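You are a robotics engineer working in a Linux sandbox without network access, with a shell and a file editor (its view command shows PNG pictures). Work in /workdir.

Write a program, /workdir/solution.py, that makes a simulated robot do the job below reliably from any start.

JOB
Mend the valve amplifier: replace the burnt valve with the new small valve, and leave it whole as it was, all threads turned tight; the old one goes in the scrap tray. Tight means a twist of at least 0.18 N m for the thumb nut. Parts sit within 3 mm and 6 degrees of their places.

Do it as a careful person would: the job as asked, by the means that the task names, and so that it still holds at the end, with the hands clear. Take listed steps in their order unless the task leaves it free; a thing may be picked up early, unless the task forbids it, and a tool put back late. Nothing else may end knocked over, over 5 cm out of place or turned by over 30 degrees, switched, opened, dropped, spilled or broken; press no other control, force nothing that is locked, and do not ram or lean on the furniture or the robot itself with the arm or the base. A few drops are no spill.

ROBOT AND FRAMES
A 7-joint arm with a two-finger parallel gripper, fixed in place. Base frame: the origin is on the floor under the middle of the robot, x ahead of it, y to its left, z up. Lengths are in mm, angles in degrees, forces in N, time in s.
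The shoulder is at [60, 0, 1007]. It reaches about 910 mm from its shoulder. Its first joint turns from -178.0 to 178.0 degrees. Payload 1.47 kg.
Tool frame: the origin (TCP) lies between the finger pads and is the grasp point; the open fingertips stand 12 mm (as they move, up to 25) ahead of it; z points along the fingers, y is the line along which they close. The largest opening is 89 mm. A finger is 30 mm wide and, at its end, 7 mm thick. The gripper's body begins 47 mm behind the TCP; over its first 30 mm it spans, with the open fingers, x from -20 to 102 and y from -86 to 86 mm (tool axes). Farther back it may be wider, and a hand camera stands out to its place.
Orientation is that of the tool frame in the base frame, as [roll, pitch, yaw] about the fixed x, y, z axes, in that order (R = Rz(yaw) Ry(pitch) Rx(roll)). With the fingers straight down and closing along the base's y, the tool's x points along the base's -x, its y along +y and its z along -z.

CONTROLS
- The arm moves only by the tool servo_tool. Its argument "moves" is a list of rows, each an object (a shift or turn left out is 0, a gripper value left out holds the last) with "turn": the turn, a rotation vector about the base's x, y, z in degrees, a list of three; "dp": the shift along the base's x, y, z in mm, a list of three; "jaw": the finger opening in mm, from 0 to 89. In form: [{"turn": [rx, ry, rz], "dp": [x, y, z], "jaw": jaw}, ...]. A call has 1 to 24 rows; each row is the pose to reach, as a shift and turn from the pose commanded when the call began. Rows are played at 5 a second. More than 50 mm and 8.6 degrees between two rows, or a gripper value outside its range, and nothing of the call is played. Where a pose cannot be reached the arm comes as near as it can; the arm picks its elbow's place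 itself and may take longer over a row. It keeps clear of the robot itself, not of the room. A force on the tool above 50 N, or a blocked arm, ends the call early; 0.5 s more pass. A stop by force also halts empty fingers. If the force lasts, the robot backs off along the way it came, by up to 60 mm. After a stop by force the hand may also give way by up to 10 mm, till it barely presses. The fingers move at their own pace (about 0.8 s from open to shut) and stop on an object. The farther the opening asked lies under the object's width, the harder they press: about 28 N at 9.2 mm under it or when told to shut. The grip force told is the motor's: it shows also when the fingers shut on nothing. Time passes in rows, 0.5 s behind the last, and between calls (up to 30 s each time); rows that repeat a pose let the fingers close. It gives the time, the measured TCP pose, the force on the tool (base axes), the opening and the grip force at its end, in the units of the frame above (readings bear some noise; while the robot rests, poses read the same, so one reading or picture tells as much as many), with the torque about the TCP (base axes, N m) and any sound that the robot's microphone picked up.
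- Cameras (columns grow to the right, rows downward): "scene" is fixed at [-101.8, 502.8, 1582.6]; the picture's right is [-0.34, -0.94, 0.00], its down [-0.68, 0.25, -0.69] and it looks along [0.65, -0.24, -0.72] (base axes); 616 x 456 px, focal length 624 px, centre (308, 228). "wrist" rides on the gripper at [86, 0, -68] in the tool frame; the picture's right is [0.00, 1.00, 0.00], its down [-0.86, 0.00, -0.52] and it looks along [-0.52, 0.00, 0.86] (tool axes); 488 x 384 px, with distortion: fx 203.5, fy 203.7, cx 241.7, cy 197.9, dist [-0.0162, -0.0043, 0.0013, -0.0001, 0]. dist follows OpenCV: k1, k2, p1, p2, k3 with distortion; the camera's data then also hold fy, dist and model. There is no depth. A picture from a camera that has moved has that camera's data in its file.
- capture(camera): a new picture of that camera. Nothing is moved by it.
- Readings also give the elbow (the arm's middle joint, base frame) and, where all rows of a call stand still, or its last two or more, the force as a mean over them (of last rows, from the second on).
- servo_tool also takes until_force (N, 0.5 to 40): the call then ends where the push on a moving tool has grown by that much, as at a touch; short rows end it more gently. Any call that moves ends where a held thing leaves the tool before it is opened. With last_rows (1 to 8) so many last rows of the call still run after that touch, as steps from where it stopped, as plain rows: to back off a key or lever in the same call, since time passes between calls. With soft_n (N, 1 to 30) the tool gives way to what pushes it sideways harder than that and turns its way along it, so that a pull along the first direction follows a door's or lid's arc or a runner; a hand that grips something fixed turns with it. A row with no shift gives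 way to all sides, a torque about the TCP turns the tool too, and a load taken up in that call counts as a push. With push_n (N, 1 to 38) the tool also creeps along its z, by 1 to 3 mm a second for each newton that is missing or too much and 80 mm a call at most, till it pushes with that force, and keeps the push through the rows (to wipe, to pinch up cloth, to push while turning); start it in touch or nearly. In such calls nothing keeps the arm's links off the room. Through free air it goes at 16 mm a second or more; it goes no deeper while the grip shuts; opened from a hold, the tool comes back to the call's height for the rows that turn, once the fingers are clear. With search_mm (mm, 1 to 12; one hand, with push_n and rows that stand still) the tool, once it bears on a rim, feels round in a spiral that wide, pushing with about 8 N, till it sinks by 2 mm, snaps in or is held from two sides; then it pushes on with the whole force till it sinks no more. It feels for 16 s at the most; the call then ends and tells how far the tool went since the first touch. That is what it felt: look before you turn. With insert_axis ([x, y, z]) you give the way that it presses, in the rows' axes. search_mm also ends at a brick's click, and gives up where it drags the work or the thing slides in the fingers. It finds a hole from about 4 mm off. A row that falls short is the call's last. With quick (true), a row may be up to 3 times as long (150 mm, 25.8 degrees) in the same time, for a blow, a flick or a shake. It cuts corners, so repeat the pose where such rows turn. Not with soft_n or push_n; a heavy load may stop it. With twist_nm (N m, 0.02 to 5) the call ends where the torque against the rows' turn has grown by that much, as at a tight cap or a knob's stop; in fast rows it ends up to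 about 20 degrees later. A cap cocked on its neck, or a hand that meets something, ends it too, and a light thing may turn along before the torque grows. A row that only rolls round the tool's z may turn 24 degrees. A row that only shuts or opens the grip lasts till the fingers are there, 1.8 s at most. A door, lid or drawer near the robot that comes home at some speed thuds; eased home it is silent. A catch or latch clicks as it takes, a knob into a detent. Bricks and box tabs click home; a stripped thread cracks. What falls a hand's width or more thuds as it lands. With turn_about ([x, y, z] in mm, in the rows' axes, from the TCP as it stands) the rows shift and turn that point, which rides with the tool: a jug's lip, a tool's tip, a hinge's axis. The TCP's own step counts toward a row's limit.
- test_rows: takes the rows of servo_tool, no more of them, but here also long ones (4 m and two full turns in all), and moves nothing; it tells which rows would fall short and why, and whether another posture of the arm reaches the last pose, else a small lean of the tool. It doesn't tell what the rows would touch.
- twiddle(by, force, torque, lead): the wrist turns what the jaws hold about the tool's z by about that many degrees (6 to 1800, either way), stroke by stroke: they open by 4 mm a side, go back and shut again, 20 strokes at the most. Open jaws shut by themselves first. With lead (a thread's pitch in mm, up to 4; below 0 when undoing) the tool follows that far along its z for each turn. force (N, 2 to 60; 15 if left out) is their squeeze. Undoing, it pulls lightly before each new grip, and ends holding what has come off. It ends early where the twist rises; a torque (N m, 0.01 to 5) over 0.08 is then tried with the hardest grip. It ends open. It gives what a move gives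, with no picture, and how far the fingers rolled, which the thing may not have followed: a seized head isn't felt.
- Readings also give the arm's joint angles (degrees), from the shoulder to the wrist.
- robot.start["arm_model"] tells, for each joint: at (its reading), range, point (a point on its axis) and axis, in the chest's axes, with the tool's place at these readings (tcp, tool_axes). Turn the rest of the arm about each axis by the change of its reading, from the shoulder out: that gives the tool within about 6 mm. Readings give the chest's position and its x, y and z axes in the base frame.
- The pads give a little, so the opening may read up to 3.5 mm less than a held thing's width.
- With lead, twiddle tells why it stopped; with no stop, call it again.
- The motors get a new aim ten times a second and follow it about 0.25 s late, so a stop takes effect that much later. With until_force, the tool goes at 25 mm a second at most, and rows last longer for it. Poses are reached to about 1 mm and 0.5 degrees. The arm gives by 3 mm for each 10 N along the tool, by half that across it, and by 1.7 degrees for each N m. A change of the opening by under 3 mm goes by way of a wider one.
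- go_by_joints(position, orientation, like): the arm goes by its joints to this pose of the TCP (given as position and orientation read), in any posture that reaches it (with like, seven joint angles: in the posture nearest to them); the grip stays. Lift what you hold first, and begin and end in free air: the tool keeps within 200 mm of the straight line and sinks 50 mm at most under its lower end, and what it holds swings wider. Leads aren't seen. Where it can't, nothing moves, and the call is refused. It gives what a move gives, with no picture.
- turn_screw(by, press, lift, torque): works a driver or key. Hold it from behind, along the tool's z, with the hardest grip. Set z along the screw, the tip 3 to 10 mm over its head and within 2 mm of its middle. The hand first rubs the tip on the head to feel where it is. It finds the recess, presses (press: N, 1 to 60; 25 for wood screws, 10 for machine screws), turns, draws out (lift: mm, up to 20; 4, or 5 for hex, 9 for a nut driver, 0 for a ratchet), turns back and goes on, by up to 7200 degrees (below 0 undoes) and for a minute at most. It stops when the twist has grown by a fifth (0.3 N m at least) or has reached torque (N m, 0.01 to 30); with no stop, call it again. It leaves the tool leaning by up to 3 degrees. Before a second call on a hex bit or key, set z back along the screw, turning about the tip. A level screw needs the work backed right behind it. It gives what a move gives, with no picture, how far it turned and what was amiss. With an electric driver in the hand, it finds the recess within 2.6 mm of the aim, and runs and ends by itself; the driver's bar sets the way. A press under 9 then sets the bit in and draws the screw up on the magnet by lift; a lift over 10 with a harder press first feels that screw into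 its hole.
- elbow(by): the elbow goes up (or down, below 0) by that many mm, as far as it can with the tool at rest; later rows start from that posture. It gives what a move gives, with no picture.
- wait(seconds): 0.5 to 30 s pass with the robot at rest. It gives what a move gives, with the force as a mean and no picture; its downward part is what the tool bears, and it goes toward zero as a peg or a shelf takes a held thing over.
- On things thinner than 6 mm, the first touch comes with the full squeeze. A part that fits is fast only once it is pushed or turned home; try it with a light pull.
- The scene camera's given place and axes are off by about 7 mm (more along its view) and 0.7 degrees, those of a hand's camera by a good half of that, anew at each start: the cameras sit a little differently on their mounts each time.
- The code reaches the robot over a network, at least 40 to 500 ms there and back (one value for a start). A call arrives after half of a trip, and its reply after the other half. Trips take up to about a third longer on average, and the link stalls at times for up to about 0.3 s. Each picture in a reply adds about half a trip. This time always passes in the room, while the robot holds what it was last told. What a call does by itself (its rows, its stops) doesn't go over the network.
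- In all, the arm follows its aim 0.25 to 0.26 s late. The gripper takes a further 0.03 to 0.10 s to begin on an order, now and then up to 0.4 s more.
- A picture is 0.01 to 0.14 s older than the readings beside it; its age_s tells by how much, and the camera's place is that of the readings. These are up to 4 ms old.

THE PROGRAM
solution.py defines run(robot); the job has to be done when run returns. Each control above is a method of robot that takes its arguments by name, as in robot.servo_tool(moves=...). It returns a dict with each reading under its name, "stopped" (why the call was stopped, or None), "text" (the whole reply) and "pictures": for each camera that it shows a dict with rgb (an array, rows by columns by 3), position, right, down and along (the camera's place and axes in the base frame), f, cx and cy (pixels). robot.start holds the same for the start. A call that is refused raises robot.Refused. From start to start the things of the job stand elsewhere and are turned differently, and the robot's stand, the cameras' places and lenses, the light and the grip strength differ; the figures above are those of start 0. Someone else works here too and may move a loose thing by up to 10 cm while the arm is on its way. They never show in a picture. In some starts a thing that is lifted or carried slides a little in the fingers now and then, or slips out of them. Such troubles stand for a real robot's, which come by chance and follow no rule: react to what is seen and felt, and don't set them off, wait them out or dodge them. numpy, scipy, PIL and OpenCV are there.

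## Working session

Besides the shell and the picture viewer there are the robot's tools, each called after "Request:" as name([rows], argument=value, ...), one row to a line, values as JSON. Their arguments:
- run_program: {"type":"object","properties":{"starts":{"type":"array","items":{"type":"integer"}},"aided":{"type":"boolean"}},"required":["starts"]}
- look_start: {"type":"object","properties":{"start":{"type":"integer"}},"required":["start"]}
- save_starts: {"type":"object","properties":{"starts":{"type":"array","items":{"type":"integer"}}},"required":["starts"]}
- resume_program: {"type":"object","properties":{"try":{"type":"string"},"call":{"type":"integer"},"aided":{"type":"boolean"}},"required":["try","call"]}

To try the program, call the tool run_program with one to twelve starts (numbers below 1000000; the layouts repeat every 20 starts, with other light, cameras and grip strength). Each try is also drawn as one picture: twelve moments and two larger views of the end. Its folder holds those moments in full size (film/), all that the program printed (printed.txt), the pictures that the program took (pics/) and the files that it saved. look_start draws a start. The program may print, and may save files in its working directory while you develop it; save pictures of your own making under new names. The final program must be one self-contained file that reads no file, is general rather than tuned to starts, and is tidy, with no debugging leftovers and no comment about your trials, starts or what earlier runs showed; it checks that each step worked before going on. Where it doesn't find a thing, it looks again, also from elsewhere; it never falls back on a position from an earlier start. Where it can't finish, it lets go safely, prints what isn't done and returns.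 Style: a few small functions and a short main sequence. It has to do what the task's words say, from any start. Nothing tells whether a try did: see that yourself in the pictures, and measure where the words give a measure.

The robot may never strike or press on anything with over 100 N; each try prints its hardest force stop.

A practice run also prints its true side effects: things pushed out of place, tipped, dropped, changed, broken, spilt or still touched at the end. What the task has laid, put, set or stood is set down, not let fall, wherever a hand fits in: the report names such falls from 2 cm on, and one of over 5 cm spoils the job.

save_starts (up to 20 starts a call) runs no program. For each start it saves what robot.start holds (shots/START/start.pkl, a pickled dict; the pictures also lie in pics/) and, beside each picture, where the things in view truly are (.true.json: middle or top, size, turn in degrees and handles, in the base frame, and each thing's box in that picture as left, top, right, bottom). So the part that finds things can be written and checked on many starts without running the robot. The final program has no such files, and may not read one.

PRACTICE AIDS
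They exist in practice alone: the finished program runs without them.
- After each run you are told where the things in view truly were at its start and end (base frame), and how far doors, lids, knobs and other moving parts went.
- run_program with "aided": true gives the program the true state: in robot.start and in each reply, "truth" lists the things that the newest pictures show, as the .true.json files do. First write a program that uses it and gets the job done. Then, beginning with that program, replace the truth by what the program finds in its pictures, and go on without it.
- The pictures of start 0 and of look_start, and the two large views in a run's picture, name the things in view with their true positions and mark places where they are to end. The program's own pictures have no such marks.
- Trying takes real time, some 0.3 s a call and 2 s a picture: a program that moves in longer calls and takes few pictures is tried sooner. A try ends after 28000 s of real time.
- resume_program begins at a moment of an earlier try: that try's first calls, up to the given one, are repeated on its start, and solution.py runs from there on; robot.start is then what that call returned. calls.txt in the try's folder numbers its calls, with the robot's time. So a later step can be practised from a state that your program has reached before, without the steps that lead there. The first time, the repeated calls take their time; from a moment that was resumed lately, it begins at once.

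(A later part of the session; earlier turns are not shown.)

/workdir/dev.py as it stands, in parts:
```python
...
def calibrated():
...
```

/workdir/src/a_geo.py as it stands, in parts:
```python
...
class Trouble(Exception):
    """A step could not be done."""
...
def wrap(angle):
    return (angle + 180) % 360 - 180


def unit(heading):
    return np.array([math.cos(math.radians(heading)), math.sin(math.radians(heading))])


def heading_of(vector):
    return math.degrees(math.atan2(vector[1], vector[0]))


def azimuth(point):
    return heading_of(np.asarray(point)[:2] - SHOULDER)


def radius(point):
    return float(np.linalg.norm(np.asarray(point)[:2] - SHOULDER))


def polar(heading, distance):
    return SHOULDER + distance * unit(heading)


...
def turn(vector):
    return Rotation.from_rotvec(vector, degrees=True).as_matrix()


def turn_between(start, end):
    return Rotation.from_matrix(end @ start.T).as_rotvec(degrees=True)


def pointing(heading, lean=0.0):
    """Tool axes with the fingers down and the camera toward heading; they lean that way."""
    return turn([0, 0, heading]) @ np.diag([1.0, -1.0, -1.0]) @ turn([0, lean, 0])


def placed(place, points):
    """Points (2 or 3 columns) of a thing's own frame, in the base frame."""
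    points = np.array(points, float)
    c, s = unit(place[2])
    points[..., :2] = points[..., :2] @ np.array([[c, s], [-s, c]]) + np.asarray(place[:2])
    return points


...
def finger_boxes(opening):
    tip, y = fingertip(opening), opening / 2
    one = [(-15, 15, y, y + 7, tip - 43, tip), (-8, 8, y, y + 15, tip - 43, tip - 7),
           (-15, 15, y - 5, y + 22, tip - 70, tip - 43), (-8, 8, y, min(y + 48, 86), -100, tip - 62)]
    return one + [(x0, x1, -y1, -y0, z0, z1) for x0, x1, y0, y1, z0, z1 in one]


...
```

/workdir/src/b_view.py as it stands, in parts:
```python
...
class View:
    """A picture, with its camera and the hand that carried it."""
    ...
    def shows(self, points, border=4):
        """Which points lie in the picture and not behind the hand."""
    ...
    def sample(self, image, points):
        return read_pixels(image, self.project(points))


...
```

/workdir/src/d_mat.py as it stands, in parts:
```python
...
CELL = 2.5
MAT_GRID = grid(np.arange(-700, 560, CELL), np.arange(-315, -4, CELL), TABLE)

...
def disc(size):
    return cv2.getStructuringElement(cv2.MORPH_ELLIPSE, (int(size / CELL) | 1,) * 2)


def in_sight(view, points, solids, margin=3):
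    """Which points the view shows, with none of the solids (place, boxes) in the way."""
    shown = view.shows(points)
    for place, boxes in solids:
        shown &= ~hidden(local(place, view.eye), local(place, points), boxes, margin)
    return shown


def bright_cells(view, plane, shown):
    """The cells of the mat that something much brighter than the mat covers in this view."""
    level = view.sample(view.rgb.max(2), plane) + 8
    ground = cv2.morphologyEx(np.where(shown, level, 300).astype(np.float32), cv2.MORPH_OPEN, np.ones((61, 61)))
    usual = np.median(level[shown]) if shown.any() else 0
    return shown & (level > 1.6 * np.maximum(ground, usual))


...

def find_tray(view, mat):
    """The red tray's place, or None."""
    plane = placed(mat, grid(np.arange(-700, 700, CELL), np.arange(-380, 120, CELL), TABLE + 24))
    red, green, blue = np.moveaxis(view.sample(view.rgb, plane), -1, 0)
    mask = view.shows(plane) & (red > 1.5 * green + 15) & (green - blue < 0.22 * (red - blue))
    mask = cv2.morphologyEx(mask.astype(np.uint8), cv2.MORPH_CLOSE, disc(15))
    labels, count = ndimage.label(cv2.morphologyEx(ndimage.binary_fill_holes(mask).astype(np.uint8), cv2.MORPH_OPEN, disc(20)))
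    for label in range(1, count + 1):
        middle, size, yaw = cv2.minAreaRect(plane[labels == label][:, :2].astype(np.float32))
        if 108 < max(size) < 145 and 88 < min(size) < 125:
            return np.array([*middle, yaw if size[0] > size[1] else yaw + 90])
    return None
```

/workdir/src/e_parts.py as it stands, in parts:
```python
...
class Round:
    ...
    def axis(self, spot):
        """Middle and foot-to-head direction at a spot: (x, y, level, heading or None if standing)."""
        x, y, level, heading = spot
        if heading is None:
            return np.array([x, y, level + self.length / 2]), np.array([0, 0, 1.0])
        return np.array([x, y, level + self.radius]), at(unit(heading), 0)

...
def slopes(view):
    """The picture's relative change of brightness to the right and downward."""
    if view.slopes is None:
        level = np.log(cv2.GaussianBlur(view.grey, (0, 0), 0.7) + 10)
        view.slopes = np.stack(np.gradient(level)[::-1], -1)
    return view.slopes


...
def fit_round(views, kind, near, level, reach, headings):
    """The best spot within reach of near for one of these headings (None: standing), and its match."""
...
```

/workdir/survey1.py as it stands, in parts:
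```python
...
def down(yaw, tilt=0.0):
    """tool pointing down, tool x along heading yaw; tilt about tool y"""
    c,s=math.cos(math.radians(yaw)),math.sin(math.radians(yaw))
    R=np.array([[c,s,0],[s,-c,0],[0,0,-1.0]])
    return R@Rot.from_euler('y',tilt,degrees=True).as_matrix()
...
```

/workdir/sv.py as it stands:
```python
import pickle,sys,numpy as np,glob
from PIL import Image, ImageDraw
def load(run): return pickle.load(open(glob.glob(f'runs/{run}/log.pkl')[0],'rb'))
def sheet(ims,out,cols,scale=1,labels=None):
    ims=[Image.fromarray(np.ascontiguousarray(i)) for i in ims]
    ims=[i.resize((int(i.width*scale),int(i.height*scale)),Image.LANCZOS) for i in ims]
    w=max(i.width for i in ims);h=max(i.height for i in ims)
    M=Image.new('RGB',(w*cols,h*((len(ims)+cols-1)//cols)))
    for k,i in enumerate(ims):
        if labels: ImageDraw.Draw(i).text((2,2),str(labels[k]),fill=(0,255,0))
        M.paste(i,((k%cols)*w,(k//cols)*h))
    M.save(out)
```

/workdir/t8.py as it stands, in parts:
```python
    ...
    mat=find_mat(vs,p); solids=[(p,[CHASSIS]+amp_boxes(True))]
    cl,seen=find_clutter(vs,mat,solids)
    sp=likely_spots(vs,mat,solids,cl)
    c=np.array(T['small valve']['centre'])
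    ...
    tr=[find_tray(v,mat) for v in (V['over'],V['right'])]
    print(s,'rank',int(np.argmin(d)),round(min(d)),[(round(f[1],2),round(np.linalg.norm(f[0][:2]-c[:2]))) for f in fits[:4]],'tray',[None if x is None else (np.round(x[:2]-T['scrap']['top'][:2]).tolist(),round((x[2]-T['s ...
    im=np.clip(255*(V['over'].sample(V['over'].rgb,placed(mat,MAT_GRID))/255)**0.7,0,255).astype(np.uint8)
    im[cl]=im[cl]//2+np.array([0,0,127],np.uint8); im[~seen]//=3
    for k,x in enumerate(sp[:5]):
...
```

View /workdir/view/a.png

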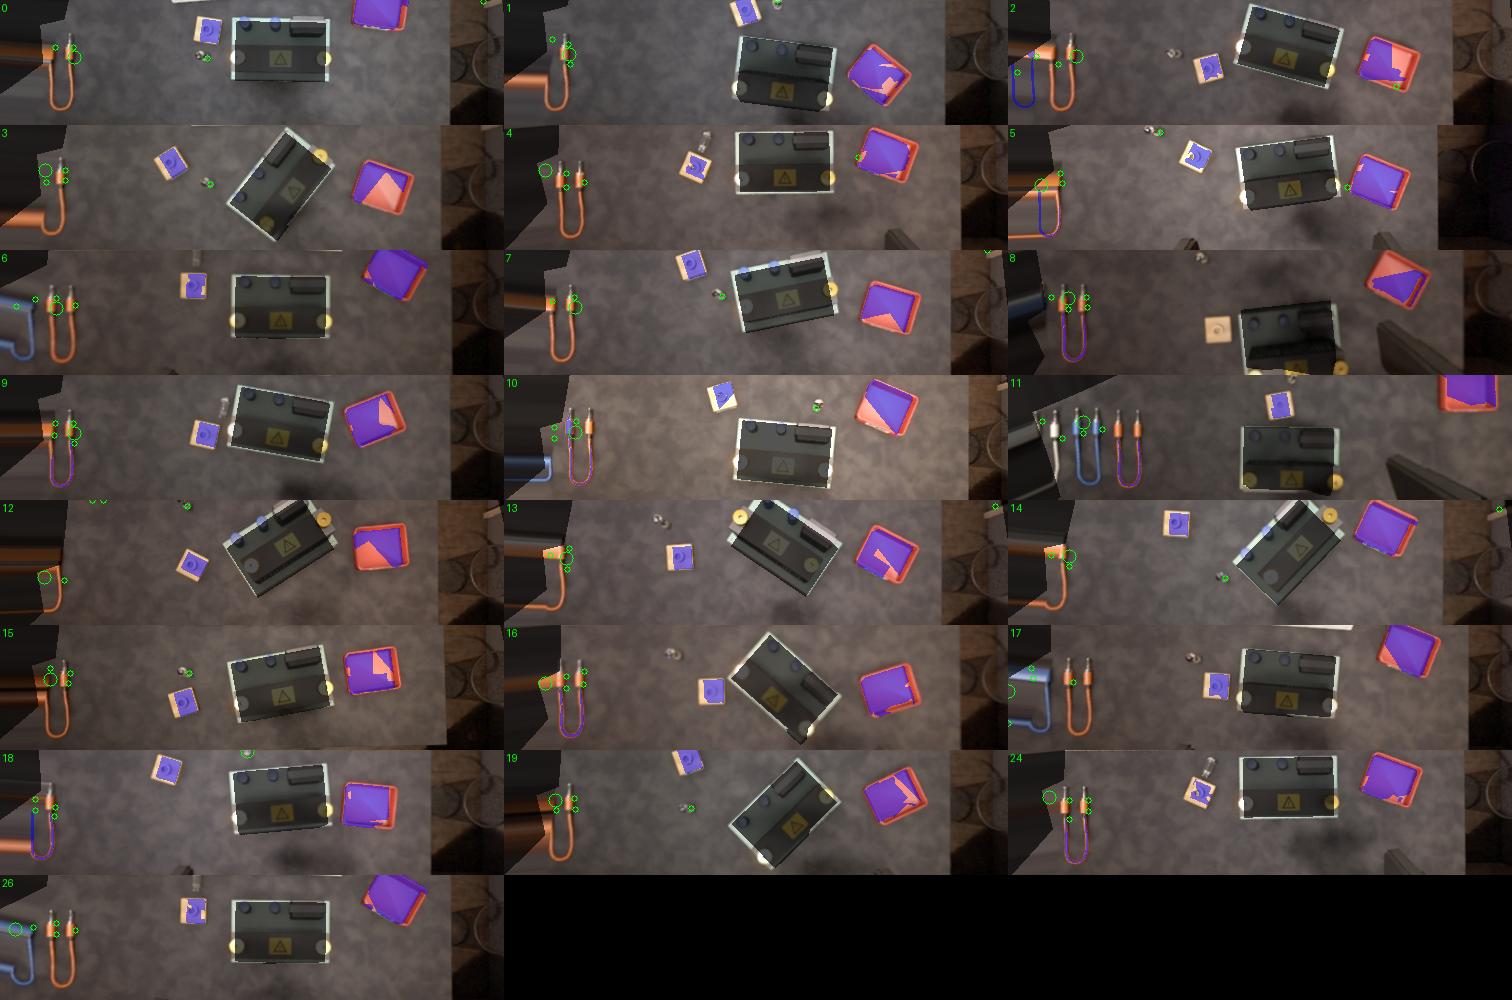

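```bash
cd /workdir; python3 - <<'E'
s=open('src/d_mat.py').read()
i=s.index('def bright_cells'); j=s.index('def find_tray')
s=s[:i]+'''def large_things(view, plane, shown):
    """The cells where this view shows something large that is brighter or more coloured than the mat."""
    if not shown.any():
        return shown
    colour = np.log(view.sample(view.rgb, plane) + 12)
    level = colour.max(2)
    ground = cv2.morphologyEx(np.where(shown, level, 9), cv2.MORPH_OPEN, np.ones((61, 61)))
    tint = colour[..., 0] - colour[..., 2]
    odd = (level > np.maximum(ground, np.median(level[shown])) + 0.5) | (np.abs(tint - np.median(tint[shown])) > 0.3)
    odd = ndimage.binary_fill_holes(cv2.morphologyEx((odd & shown).astype(np.uint8), cv2.MORPH_CLOSE, disc(6)))
    labels, _ = ndimage.label(odd, np.ones((3, 3)))
    return odd & (np.bincount(labels.ravel())[labels] * CELL ** 2 > 1500)


def find_clutter(views, mat, solids):
    """The cells of the mat that most views of them show covered, or that no view shows."""
    plane = placed(mat, MAT_GRID + (0, 0, 8))
    shown = [in_sight(view, plane, solids) for view in views]
    covered = [large_things(view, plane, cells) for view, cells in zip(views, shown)]
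    return np.sum(covered, 0) > 0.6 * np.sum(shown, 0)


def likely_spots(views, mat, solids, count=8):
    """Where on the mat something small stands out in all views, most likely first."""
    plane = placed(mat, MAT_GRID + (0, 0, 10))
    total, weights = np.zeros(plane.shape[:2]), np.zeros(plane.shape[:2])
    for view in views:
        shown = in_sight(view, plane, solids, 6)
        shown &= cv2.dilate(large_things(view, plane, shown).astype(np.uint8), disc(16)) == 0
        busy = np.minimum(view.sample(np.linalg.norm(slopes(view), axis=-1), plane), 0.1)
        share = ndimage.gaussian_filter(shown.astype(float), 3)
        weight = np.maximum(share - 0.3, 0) / np.linalg.norm(plane - view.eye, axis=-1) ** 2 * 400 ** 2
        total += weight * ndimage.gaussian_filter(busy * shown, 3) / np.maximum(share, 0.3)
        weights += weight
    score, spots = total / (weights + 0.3), []
    for _ in range(count):
        spots.append(plane[np.unravel_index(score.argmax(), score.shape)][:2])
        score[np.linalg.norm(plane[..., :2] - spots[-1], axis=-1) < 30] = 0
    return spots


'''+s[j:]
s=s.replace("np.arange(-315, -4, CELL)","np.arange(-315, 5, CELL)")
open('src/d_mat.py','w').write(s)
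s=open('t8.py').read()
s=s.replace("cl,seen=find","cl=find").replace("solids,cl)","solids)").replace("; im[~seen]//=3","")
s=s.replace(""",'tray',[None if x is None else (np.round(x[:2]-T['scrap']['top'][:2]).tolist(),round((x[2]-T['scrap']['yaw']+90)%180-90)) for x in tr]""","")
s=s.replace("[(round(f[1],2),round(np.linalg.norm(f[0][:2]-c[:2]))) for f in fits[:4]]","['%.2f/%d'%(f[1],np.linalg.norm(f[0][:2]-c[:2])) for f in fits[:4]]")
open('t8.py','w').write(s)
E
python3 t8.py 2>&1 | sed 's/np.float[0-9]*//g'
```

```text
0 rank 0 3 ['0.33/1', '0.31/328', '0.30/614', '0.30/386'] 9.1
1 rank 2 6 ['0.42/583', '0.34/533', '0.30/408', '0.29/7'] 8.8
2 rank 0 1 ['0.45/0', '0.40/363', '0.39/329', '0.31/238'] 8.5
3 rank 0 1 ['0.34/0', '0.30/374', '0.29/481', '0.29/498'] 8.2
4 rank 0 14 ['0.45/1', '0.45/1', '0.35/319', '0.32/132'] 8.7
5 rank 0 7 ['0.43/1', '0.37/270', '0.27/264', '0.27/542'] 8.6
6 rank 2 15 ['0.42/6', '0.39/424', '0.36/471', '0.35/373'] 8.2
7 rank 0 1 ['0.50/1', '0.45/268', '0.37/258', '0.37/266'] 8.1
8 rank 0 1 ['0.37/0', '0.34/315', '0.34/662', '0.28/665'] 8.2
9 rank 0 15 ['0.47/1', '0.47/1', '0.33/515', '0.32/381'] 8.2
10 rank 0 3 ['0.49/2', '0.36/655', '0.36/691', '0.36/691'] 8.0
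11 rank 0 4 ['0.39/3', '0.36/604', '0.34/394', '0.30/551'] 8.3
12 rank 0 2 ['0.32/3', '0.26/10', '0.25/407', '0.24/388'] 8.8
13 rank 0 0 ['0.42/1', '0.30/701', '0.30/291', '0.27/687'] 8.4
14 rank 0 1 ['0.41/0', '0.35/563', '0.30/606', '0.28/423'] 8.1
15 rank 0 2 ['0.43/0', '0.39/318', '0.31/508', '0.27/425'] 8.5
16 rank 0 2 ['0.41/1', '0.25/452', '0.25/825', '0.22/726'] 8.3
17 rank 0 1 ['0.43/0', '0.38/368', '0.36/268', '0.33/315'] 8.1
18 rank 4 36 ['0.35/496', '0.29/644', '0.29/653', '0.27/165'] 8.5
19 rank 0 1 ['0.39/0', '0.27/255', '0.25/185', '0.23/783'] 8.9
24 rank 2 15 ['0.44/1', '0.44/1', '0.34/317', '0.31/318'] 8.6
26 rank 0 16 ['0.43/7', '0.36/423', '0.35/469', '0.35/469'] 8.3
```

View /workdir/view/a.png

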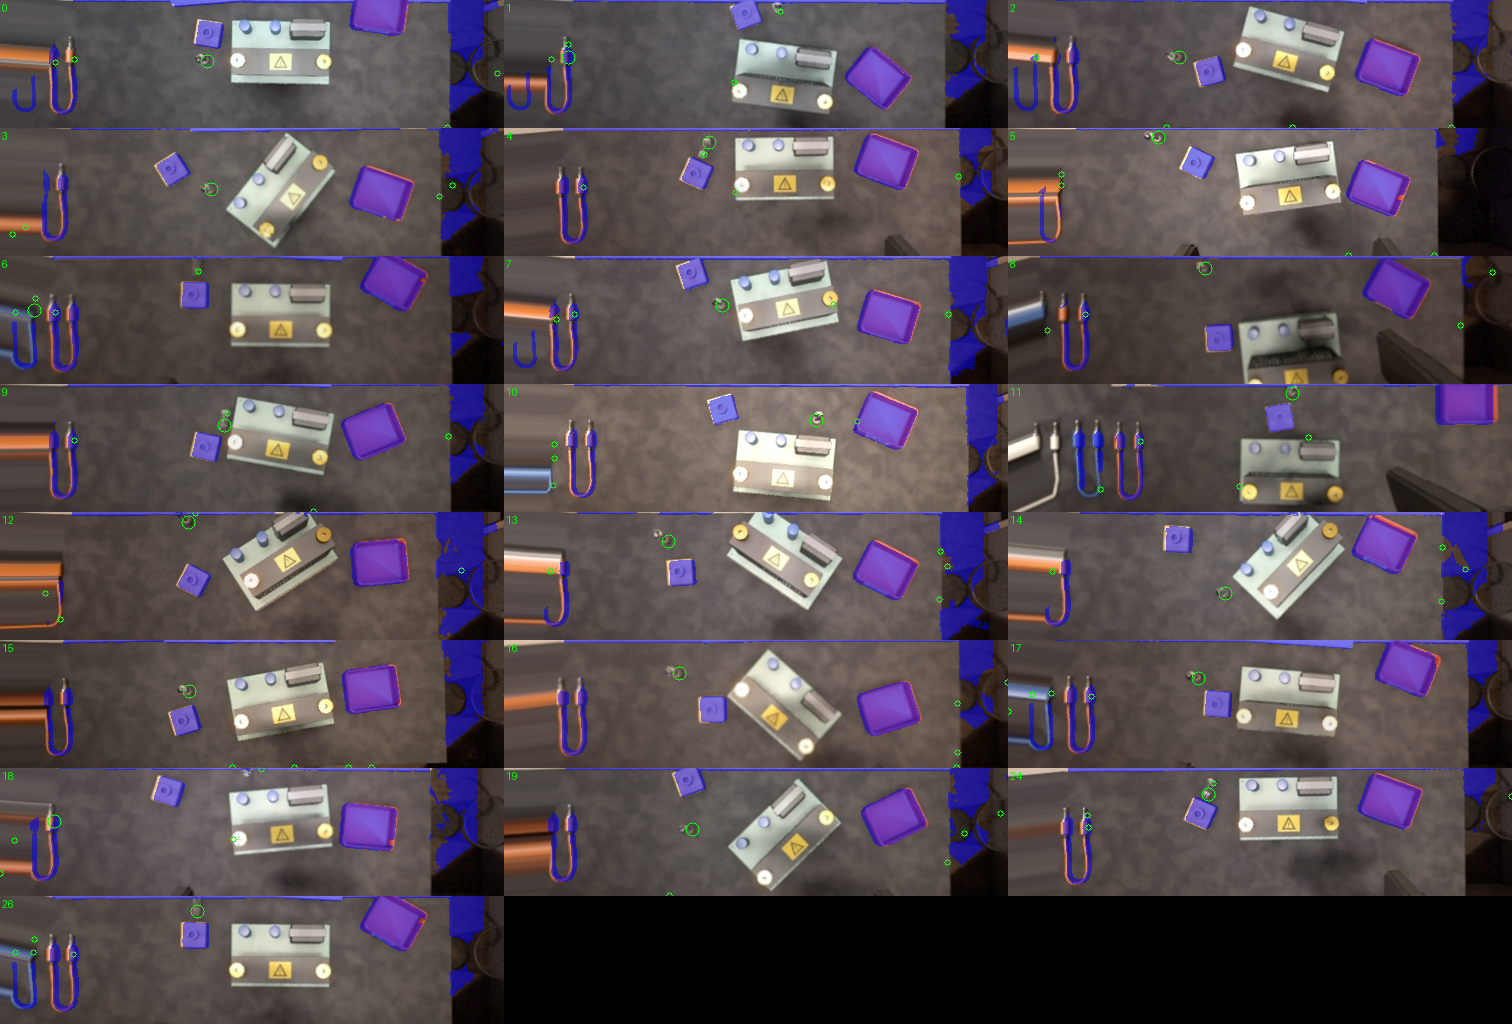

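```bash
cd /workdir; sed -i 's/np.arange(-315, 5, CELL)/np.arange(-315, -4, CELL)/' src/d_mat.py; cat > t9.py <<'E'
from dev import *
ims=[];lab=[]
for s,V,T,p in calibrated():
    tv=T['small valve']
    if tv['tilt']<45: continue
    c=np.array(tv['centre'],float); a=at(unit(tv['yaw']-90),0); b=np.cross([0,0,1],a)
    for k in ('valve0','valve-70','left20','high'):
        v=V[k]; d=v.eye-c; side=np.cross(d,a); side/=np.linalg.norm(side)
        P=c+np.arange(-40,40,0.25)[None,:,None]*a+np.arange(-20,20,0.25)[:,None,None]*side
        im=v.sample(v.rgb,P); im=np.clip(255*(im/ (3.5*np.median(im)))**0.8,0,255).astype(np.uint8).copy()
        for h in (-27,0,27): cv2.line(im,(int((h+40)*4),150),(int((h+40)*4),160),(0,255,0))
        ims.append(im); lab.append(f'{s} {k}')
sheet(ims,'view/a.png',4,1,lab)
E
python3 t9.py
```

```text
(no output)
```

View /workdir/view/a.png

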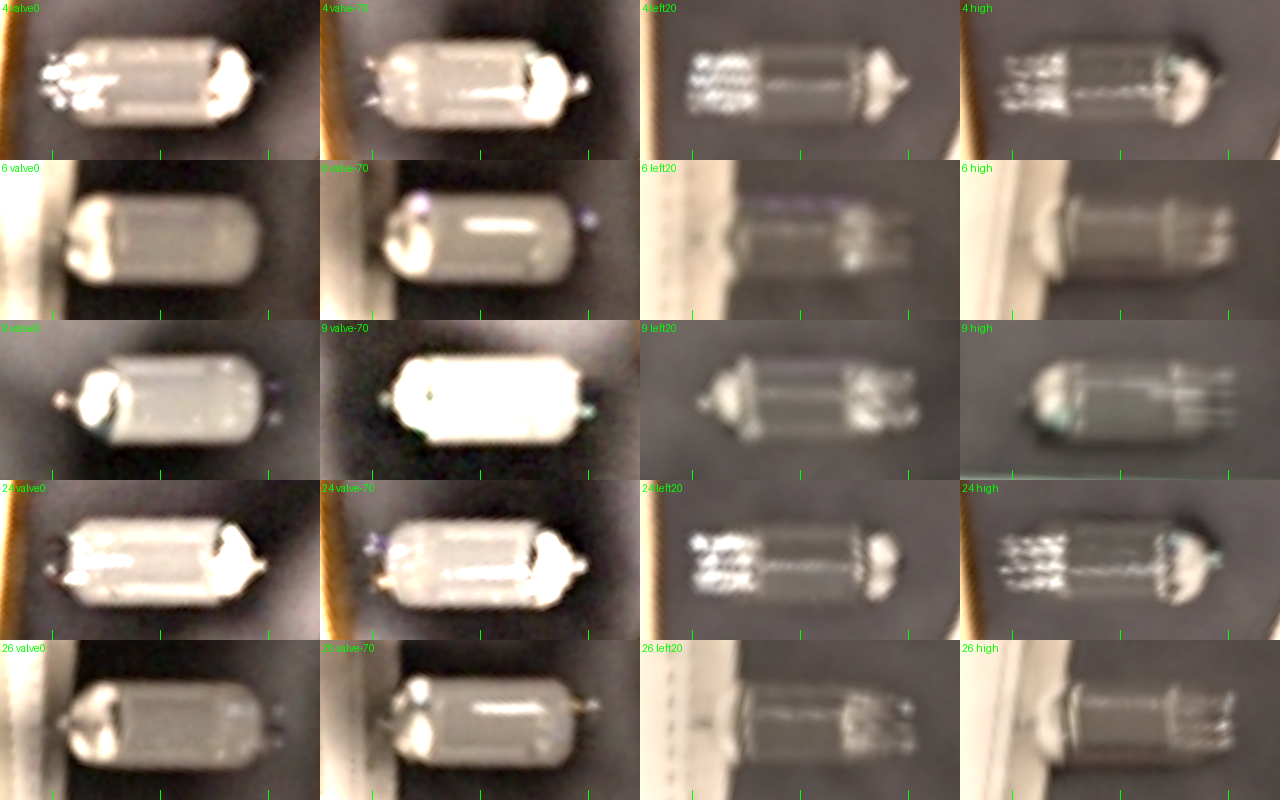

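```bash
cd /workdir; cat > t9.py <<'E'
from dev import *
for s,V,T,p in calibrated():
    tv=T['small valve']
    if tv['tilt']<45: continue
    c=np.array(tv['centre'],float)
    vs=[V['valve0'],V['valve-70']]
    sp,m=fit_round(vs,VALVE,c[:2],750,18,range(0,360,15))
    true=tv['yaw']-90 if s%20==4 else tv['yaw']+90
    mid,ax=VALVE.axis(sp); mid=mid+2*ax; a=at(unit(true),0); a=ax*np.sign(ax@a)
    out=[]
    for k in ('valve0','valve-70','left20','left40','high','hover0'):
        v=V[k]; d=v.eye-c; side=np.cross(d,a); side/=np.linalg.norm(side)
        r=[]
        for sg in (1,-1):
            P=mid+sg*np.arange(13,20,0.5)[None,:,None]*a+np.arange(-6,6.1,0.5)[:,None,None]*side
            g=np.log(v.sample(v.grey,P)+10); r.append([np.percentile(g,q) for q in (25,50,75)])
        out.append(np.round(np.subtract(*r),2) if v.shows(c[None])[0] else None)
    print(s,round(wrap(sp[3]-true)),*out)
E
python3 t9.py
```

```text
4 -179 [-0.1   0.04  0.2 ] [0.07 0.48 0.6 ] [-0.54 -0.52 -0.47] [-0.06 -0.03 -0.  ] [-0.07 -0.04  0.02] [-0.36 -0.12  0.09]
6 -1 [0.46 0.56 0.6 ] [0.12 0.29 0.46] [-0.05  0.23  0.3 ] [-0.2  -0.14  0.13] [0.58 0.63 0.62] [0.52 0.58 0.6 ]
9 -1 [0.24 0.62 0.72] [0.34 0.64 0.76] [-0.15 -0.11  0.01] [-0.29 -0.12 -0.05] [0.19 0.34 0.43] [-0.03  0.3   0.37]
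24 -1 [0.51 0.66 0.58] [0.68 0.82 0.85] [-0.38 -0.19 -0.12] [-0.12 -0.08 -0.08] [0.47 0.23 0.08] [0.44 0.33 0.18]
26 1 [0.21 0.35 0.5 ] [-0.04  0.22  0.45] [-0.06  0.19  0.33] [-0.31 -0.21  0.03] [0.36 0.61 0.65] [0.12 0.52 0.64]
```

```bash
cd /workdir; cat > src/g_arm.py <<'E'


# ---------------------------------------------------------------- moving the arm

TRAVEL = 975.0


class Slipped(Trouble):
    """The part has left the fingers."""


def within_reach(position, axes, spare=6):
    flange = position - 269 * axes[:, 2] - at(SHOULDER, 1007)
    along = flange @ axes[:, 2]
    return math.hypot(along, np.linalg.norm(flange - along * axes[:, 2]) - 76) < 649 - spare


def reaching(position, axes):
    """The pose, tilted outward and then drawn in as far as the arm needs to reach it."""
    outward = at(unit(azimuth(position)), 0)
    for step in range(400):
        tilt, inward = min(step / 2, 30), max(step - 60, 0) * 2
        pose = position - inward * outward, turn(tilt * np.cross([0, 0, -1], outward)) @ axes
        if within_reach(*pose):
            break
    return pose


def stretch(start, end, step):
    """Poses from one (position, heading, lean) to another, eased at both ends."""
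    rolls = [wrap(heading - azimuth(position)) for position, heading, _ in (start, end)]
    poses = []
    for s in np.linspace(0, 1, 121):
        position = start[0] + s * (end[0] - start[0])
        nearest = min(340, radius(start[0]), radius(end[0]))
        position[:2] = polar(azimuth(position), max(radius(position), nearest))
        heading = azimuth(position) + rolls[0] + s * (rolls[1] - rolls[0])
        poses.append(reaching(position, pointing(heading, start[2] + s * (end[2] - start[2]))))
    costs = [max(np.linalg.norm(b[0] - a[0]) / step, np.linalg.norm(turn_between(a[1], b[1])) / 6.5)
             for a, b in zip(poses, poses[1:])]
    run = np.concatenate([[0], np.cumsum(costs)])
    speeds = [0.5] + [1] * max(math.ceil(run[-1] - 1), 0) + [0.5]
    marks = run[-1] * np.cumsum(speeds) / sum(speeds)
    return [poses[k] for k in np.abs(run - marks[:-1, None]).argmin(1)] + poses[-1:]


class Arm:
    """The arm, its gripper and its camera."""

    def __init__(self, robot):
        self.robot, self.reply = robot, robot.start
        self.heading, self.lean, self.jaw = 0.0, 0.0, 89.0
        self.mount = np.zeros(6)
        self.load = None

    @property
    def position(self):
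        return np.array(self.reply['position'], float)

    @property
    def axes(self):
        return Rotation.from_euler('xyz', self.reply['orientation'], degrees=True).as_matrix()

    @property
    def force(self):
        return np.array(self.reply.get('mean force', self.reply['wrist_force']), float)

    @property
    def width(self):
        return self.reply['gripper_width']

    def play(self, rows, **guard):
        """Run rows of (shift, turn, opening); tell whether the guard ended them."""
        moves = [{'dp': [float(x) for x in shift], 'turn': [float(x) for x in roll], 'jaw': float(jaw)}
                 for shift, roll, jaw in rows]
        self.reply, self.jaw = self.robot.servo_tool(moves=moves, **guard), rows[-1][2]
        if self.load is not None and self.width < self.load.kind.width - 6:
            part, self.load = self.load, None
            raise Slipped(f'the {part.name} slipped out of the fingers')
        if 'out of reach' in self.reply['text'] or (self.reply['stopped'] and not guard):
            raise Trouble(f'the arm fell short: {self.reply["stopped"] or "out of reach"}')
        return bool(self.reply['stopped'])

    def follow(self, poses, **guard):
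        for first in range(0, len(poses), 24):
            position, axes = self.position, self.axes
            if self.play([(p - position, turn_between(axes, a), self.jaw) for p, a in poses[first:first + 24]], **guard):
                return True
        return False

    def glide(self, *stations, step=35, **guard):
        """Move through stations of (position, heading, lean); tell whether the guard ended it."""
        starts = [(self.position, self.heading, self.lean), *stations]
        poses = [pose for start, end in zip(starts, stations) for pose in stretch(start, end, step)]
        _, self.heading, self.lean = stations[-1]
        return self.follow(poses, **guard)

    def travel(self, position, heading, lean=0.0):
        """Go up, across and down."""
        here = self.position
        stations = [(at(here, TRAVEL), self.heading, self.lean)] * int(here[2] < TRAVEL - 5)
        stations += [(at(position, TRAVEL), heading, lean)] * int(position[2] < TRAVEL - 5)
        self.glide(*stations, (position, heading, lean))

    def swing(self, position, heading, lean):
        """Go to a pose by the joints, with the elbow up."""
        bearing = azimuth(position)
        angles = Rotation.from_matrix(pointing(heading, lean)).as_euler('xyz', degrees=True)
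        self.reply = self.robot.go_by_joints(position=position.tolist(), orientation=angles.tolist(),
                                             like=[bearing, 10, 0, 80, 0, 80, wrap(bearing - heading)])
        self.heading, self.lean = heading, lean

    def settle(self, position):
        """In free air, correct the pose until it reads as it should."""
        position, axes = reaching(position, pointing(self.heading, self.lean))
        for _ in range(4):
            miss, twist = position - self.position, turn_between(self.axes, axes)
            if np.linalg.norm(miss[:2]) < 0.4 and abs(miss[2]) < 1 and np.linalg.norm(twist) < 0.4:
                break
            self.follow([(position, axes)])

    def shift(self, shift, step, rest=0, **guard):
        """Move on from the last aim in steps, then rest for some rows."""
        count = max(math.ceil(np.linalg.norm(shift) / step), 1)
        shares = [k / count for k in range(1, count + 1)] + [1] * rest
        return self.play([(share * np.array(shift, float), (0, 0, 0), self.jaw) for share in shares], **guard)

    def feel(self):
        """The mean force on the resting tool."""
        self.shift((0, 0, 0), 1, rest=2)
        return self.force

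    def set_jaw(self, opening):
        self.play([((0, 0, 0), (0, 0, 0), opening)] * 2)

    def grip(self, part):
        self.set_jaw(max(part.kind.width - 11, 0))
        if not -4.5 < self.width - part.kind.width < 2.5:
            self.set_jaw(part.kind.opening)
            raise Trouble(f'the {part.name} is not between the fingers')
        self.load = part

    def release(self):
        part, self.load = self.load, None
        self.set_jaw(part.kind.opening)

    def roll(self, angle, lead=0.0, **guard):
        """Turn about the vertical, rising by lead for each turn; tell whether the guard ended it."""
        count, before = math.ceil(abs(angle) / 23.9), self.axes
        angles = angle * np.arange(1, count + 1) / count
        stopped = self.play([((0, 0, lead * a / 360), (0, 0, a), self.jaw) for a in angles], **guard)
        self.heading = heading_of(self.axes[:, 0])
        return stopped, angle / 2 + wrap(self.heading - heading_of(before[:, 0]) - angle / 2)

    def look(self):
        blind = finger_boxes(self.width) + HAND[:1] + ([] if self.load is None else [self.load.kind.hanging])
        return View(self.robot.capture(camera='wrist')['pictures']['wrist'], (self.position, self.axes), blind, self.mount)
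E
grep -n "pop\|snap\|heard" runs/01[0-5]*/printed.txt | head -5 | cut -c1-600; grep -n "until\|touch" runs/015_start0/printed.txt | head -3 | cut -c1-700; ls runs/015_start0; cat start0/pics/000_scene.json; sed -n 1,5p runs/015_start0/calls.txt | cut -c1-200
```

```text
runs/011_start0/printed.txt:22:servo_tool {'until_force': 25} -> t: 257.9 | position: [457.9, 409.7, 869.4] | orientation: [-179.8, 0.0, -46.0] | wrist_force: [-0.1, -1.0, 0.5] | mean force: [-0.74, -1.67, -0.05] | ft_torque: [-0.04, 0.01, 0.03] | gripper_width: 28.7 | finger_force: 28.0 | joint angles: [38.4, 24.9, 8.5, 100.7, -4.4, 54.5, 94.7] | heard: pop
runs/011_start0/printed.txt:72:servo_tool {'until_force': 25} -> t: 305.3 | position: [457.4, 409.4, 870.4] | orientation: [-179.9, -0.2, -45.8] | wrist_force: [-0.3, -0.3, 0.4] | mean force: [-0.18, -0.27, 0.15] | ft_torque: [-0.02, 0.0, -0.05] | gripper_width: 20.9 | finger_force: 27.9 | joint angles: [40.9, 24.7, 5.8, 100.6, -3.3, 54.7, 93.9] | heard: pop
runs/014_start0/printed.txt:39:servo_tool {'until_force': 20} -> t: 400.1 | position: [457.8, 409.8, 862.4] | orientation: [-179.5, -0.2, 134.1] | wrist_force: [-2.7, -3.5, 9.4] | mean force: [-3.22, -3.68, 8.21] | ft_torque: [-0.18, 0.12, -0.04] | gripper_width: 20.5 | finger_force: 27.4 | joint angles: [16.9, 30.2, 34.2, 99.6, -19.5, 56.8, -75.7] | heard: snap
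runs/014_start0/printed.txt:99:servo_tool {'until_force': 20} -> t: 451.2 | position: [456.5, 410.2, 853.7] | orientation: [-179.7, -0.1, 134.2] | wrist_force: [-1.2, 2.3, 2.1] | mean force: [-0.34, 2.68, 2.24] | ft_torque: [0.17, -0.11, 0.01] | gripper_width: 28.3 | finger_force: 27.8 | joint angles: [17.5, 30.4, 33.4, 100.5, -19.7, 55.3, -75.4] | heard: snap
22:servo_tool {'until_force': 4} -> t: 484.2 | position: [485.1, 378.8, 870.2] | orientation: [-179.9, -0.1, -45.8] | wrist_force: [0.3, 0.9, -1.3] | ft_torque: [-0.03, 0.03, 0.0] | gripper_width: 50.2 | finger_force: 28.2 | joint angles: [26.8, 25.4, 17.2, 100.8, -9.0, 55.1, 93.4] | stopped in row 15: the force on the tool changed by as much as was asked; the commanded pose now lies on the row's line, as far along as the tool got
50:servo_tool {'until_force': 3} -> t: 512.9 | position: [432.2, 434.7, 908.9] | orientation: [179.9, -0.4, 168.1] | wrist_force: [-1.1, -0.3, 0.1] | ft_torque: [-0.02, -0.02, 0.01] | gripper_width: 24.9 | finger_force: 27.8 | joint angles: [17.8, 27.3, 37.9, 96.5, -18.1, 62.6, -107.1] | stopped in row 13: the force on the tool changed by as much as was asked; the commanded pose now lies on the row's line, as far along as the tool got
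calls.txt
film
film.png
pics
printed.txt
solution.py
{"position": [-101.8, 502.8, 1582.6], "right": [-0.3408, -0.9401, 0.0], "down": [-0.6792, 0.2462, -0.6914], "along": [0.65, -0.2357, -0.7225], "f": 623.6, "cx": 308.0, "cy": 228.0, "age_s": 0.081}1 3.7 s go_by_joints
2 7.9 s servo_tool
3 9.6 s servo_tool
4 11.6 s servo_tool
5 12.7 s servo_tool
```

```bash
cd /workdir; sed -n 20,60p runs/014_start0/printed.txt | sed 's/| orientation[^|]*//; s/| joint angles[^|]*//; s/| ft_torque[^|]*//;s/| finger_force[^|]*//' | cut -c1-300; echo ....; sed -n 88,102p runs/014_start0/printed.txt | sed 's/| orientation[^|]*//; s/| joint angles[^|]*//; s/| ft_torque[^|]*//;s/| finger_force[^|]*//' | cut -c1-300;  python3 - <<'E'
import json,glob,math,numpy as np
o=[]
for s in range(40):
    c=json.load(open(f'shots/{s}/pics/000_scene.json')); T=json.load(open(f'shots/{s}/pics/000_scene.true.json'))['things']
    A=[t for t in T if t['name']=='valve amplifier']
    if not A: o.append(None); continue
    A=np.array(A[0]['centre']); p=np.array(c['position']); a=np.array(c['along']); q=p+a*(780-p[2])/a[2]
    o.append((round(math.degrees(math.atan2(q[1],q[0]-60)-math.atan2(A[1],A[0]-60))),round(float(np.linalg.norm((q-A)[:2])))))
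print(o)
E
```

```text
  move to [457.4 409.1 876. ] jaw None
servo_tool {'until_force': 20} -> t: 385.6 | position: [457.8, 409.8, 874.9] | wrist_force: [0.8, -0.2, 0.2] | mean force: [-0.12, -0.24, -0.38] | gripper_width: 20.5 
  move to [457.4 409.1 874. ] jaw None
servo_tool {'until_force': 20} -> t: 387.3 | position: [457.9, 410.0, 872.6] | wrist_force: [1.0, -0.6, 0.0] | mean force: [0.21, -0.35, 0.03] | gripper_width: 20.5 
  move to [457.4 409.1 872. ] jaw None
servo_tool {'until_force': 20} -> t: 388.9 | position: [457.7, 410.1, 870.6] | wrist_force: [-0.1, 0.3, -0.3] | mean force: [0.06, 0.1, -0.16] | gripper_width: 20.5 
  move to [457.4 409.1 870. ] jaw None
servo_tool {'until_force': 20} -> t: 390.5 | position: [457.6, 409.6, 869.7] | wrist_force: [-2.0, -2.5, 1.5] | mean force: [-2.03, -1.72, 0.98] | gripper_width: 20.5 
  move to [457.4 409.1 868. ] jaw None
servo_tool {'until_force': 20} -> t: 392.1 | position: [457.4, 409.7, 868.7] | wrist_force: [-1.0, -2.6, 2.6] | mean force: [-2.09, -2.55, 2.46] | gripper_width: 20.5 
  move to [457.4 409.1 866. ] jaw None
servo_tool {'until_force': 20} -> t: 393.7 | position: [457.4, 409.7, 867.6] | wrist_force: [-2.5, -4.1, 4.3] | mean force: [-2.48, -3.52, 4.76] | gripper_width: 20.5 
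  move to [457.4 409.1 864. ] jaw None
servo_tool {'until_force': 20} -> t: 395.3 | position: [457.4, 409.8, 867.1] | wrist_force: [-3.6, -4.7, 6.5] | mean force: [-3.21, -4.53, 6.68] | gripper_width: 20.5 
  move to [457.4 409.1 862. ] jaw None
servo_tool {'until_force': 20} -> t: 396.9 | position: [457.8, 409.8, 865.7] | wrist_force: [-2.0, -3.8, 6.6] | mean force: [-2.83, -3.6, 8.03] | gripper_width: 20.5 
  move to [457.4 409.1 860. ] jaw None
servo_tool {'until_force': 20} -> t: 398.5 | position: [457.8, 409.8, 865.5] | wrist_force: [-4.5, -4.4, 9.6] | mean force: [-3.21, -3.94, 9.46] | gripper_width: 20.5 
  move to [457.4 409.1 858. ] jaw None
servo_tool {'until_force': 20} -> t: 400.1 | position: [457.8, 409.8, 862.4] | wrist_force: [-2.7, -3.5, 9.4] | mean force: [-3.22, -3.68, 8.21] | gripper_width: 20.5 | heard: snap
  move to [457.4 409.1 856. ] jaw None
servo_tool {'until_force': 20} -> t: 401.6 | position: [457.8, 409.8, 862.3] | wrist_force: [-4.5, -4.3, 11.9] | mean force: [-3.95, -5.03, 11.86] | gripper_width: 20.5 
  move to [457.4 409.1 854. ] jaw None
servo_tool {'until_force': 20} -> t: 403.3 | position: [457.8, 409.8, 862.3] | wrist_force: [-5.6, -5.7, 14.4] | mean force: [-5.24, -6.01, 15.21] | gripper_width: 20.5 
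  move to [457.4 409.1 852. ] jaw None
servo_tool {'until_force': 20} -> t: 404.9 | position: [457.8, 410.0, 862.3] | wrist_force: [-7.0, -9.0, 21.0] | mean force: [-6.67, -8.21, 19.8] | gripper_width: 20.5 
[('valve amplifier', [505.0, 400.0, 819.0], -46.0, 0), ('small valve', [458.0, 409.0, 832.0], -57.0, 1), ('amplifier leaflet', [625.0, 611.0, 883.0], -40.0, 0)]
  move to [457.8 410.  866.3] jaw None
servo_tool {} -> t: 406.8 | position: [457.7, 409.9, 862.3] | wrist_force: [-2.4, -5.0, 12.3] | mean force: [-3.18, -5.37, 11.87] | gripper_width: 20.5 
  move to [457.8 410.  862.3] jaw None
servo_tool {} -> t: 408.2 | position: [457.8, 410.0, 862.3] | wrist_force: [-5.8, -8.6, 18.5] | mean force: [-6.27, -7.39, 18.92] | gripper_width: 20.5 
servo_tool {} -> t: 410.0 | position: [458.3, 410.7, 862.1] | wrist_force: [0.8, 0.0, -0.5] | mean force: [-0.46, 0.05, 0.1] | gripper_width: 39.7 
  move to [457.4 409.1 960. ] jaw None
servo_tool {} -> t: 411.6 | position: [455.2, 410.5, 949.6] | wrist_force: [-0.2, 0.6, 0.1] | gripper_width: 39.7 
[('small valve', [458.0, 409.0, 832.0], -57.0, 1)]
  move to [250.7 475.  960. ] jaw 48
servo_tool {} -> t: 414.2 | position: [250.8, 475.7, 950.1] | wrist_force: [-0.1, -0.4, 0.4] | gripper_width: 47.3 
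  move to [250.7 475.  816. ] jaw None
servo_tool {} -> t: 416.1 | position: [249.9, 475.8, 803.6] | wrist_force: [0.1, 0.4, -0.4] | gripper_width: 47.3 
servo_tool {} -> t: 417.7 | position: [250.3, 476.1, 803.8] | wrist_force: [0.0, -0.8, -0.5] | mean force: [0.11, 0.01, -0.04] | gripper_width: 28.3 
  move to [250.7 475.  965. ] jaw None
....
  move to [457.4 409.1 862. ] jaw None
servo_tool {'until_force': 20} -> t: 443.2 | position: [457.1, 408.4, 865.7] | wrist_force: [0.6, 0.2, 5.5] | mean force: [0.18, 0.15, 5.15] | gripper_width: 28.3 
  move to [457.4 409.1 860. ] jaw None
servo_tool {'until_force': 20} -> t: 444.8 | position: [456.4, 409.6, 860.4] | wrist_force: [1.6, 2.0, 0.5] | mean force: [0.73, 1.79, 1.8] | gripper_width: 28.3 
  move to [457.4 409.1 858. ] jaw None
servo_tool {'until_force': 20} -> t: 446.5 | position: [456.5, 409.3, 859.5] | wrist_force: [1.6, 2.6, 1.2] | mean force: [1.32, 2.22, 1.29] | gripper_width: 28.3 
  move to [457.4 409.1 856. ] jaw None
servo_tool {'until_force': 20} -> t: 448.1 | position: [456.6, 409.7, 857.2] | wrist_force: [1.5, 1.9, 1.9] | mean force: [1.21, 2.53, 1.11] | gripper_width: 28.3 
  move to [457.4 409.1 854. ] jaw None
servo_tool {'until_force': 20} -> t: 449.6 | position: [456.5, 409.8, 854.8] | wrist_force: [0.4, 2.6, 0.7] | mean force: [0.19, 3.03, 1.37] | gripper_width: 28.3 
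  move to [457.4 409.1 852. ] jaw None
servo_tool {'until_force': 20} -> t: 451.2 | position: [456.5, 410.2, 853.7] | wrist_force: [-1.2, 2.3, 2.1] | mean force: [-0.34, 2.68, 2.24] | gripper_width: 28.3 | heard: snap
[('valve amplifier', [505.0, 400.0, 819.0], -46.0, 0), ('shield can', [458.0, 409.0, 833.0], -46.0, 0), ('amplifier leaflet', [625.0, 611.0, 883.0], -40.0, 0)]
  move to [456.5 410.2 855.7] jaw None
servo_tool {} -> t: 453.1 | position: [456.5, 410.1, 853.7] | wrist_force: [2.3, 5.4, -1.9] | mean force: [1.81, 5.73, -1.69] | gripper_width: 28.3 
[(-19, 196), (13, 131), (-11, 105), (11, 112), (14, 152), (13, 198), (12, 139), (-21, 227), (-28, 259), (12, 120), (-18, 219), (-37, 381), (-14, 161), (-16, 186), (16, 204), (14, 182), (6, 76), (12, 141), (14, 133), (13, 130), (-13, 234), (-16, 165), (17, 162), (13, 133), (10, 137), (11, 104), (-7, 124), (13, 137), (9, 141), (12, 122), (-31, 367), (-40, 416), (14, 165), (10, 194), (-6, 138), (-18, 195), (-19, 186), (-15, 165), (20, 194), (14, 129)]
```

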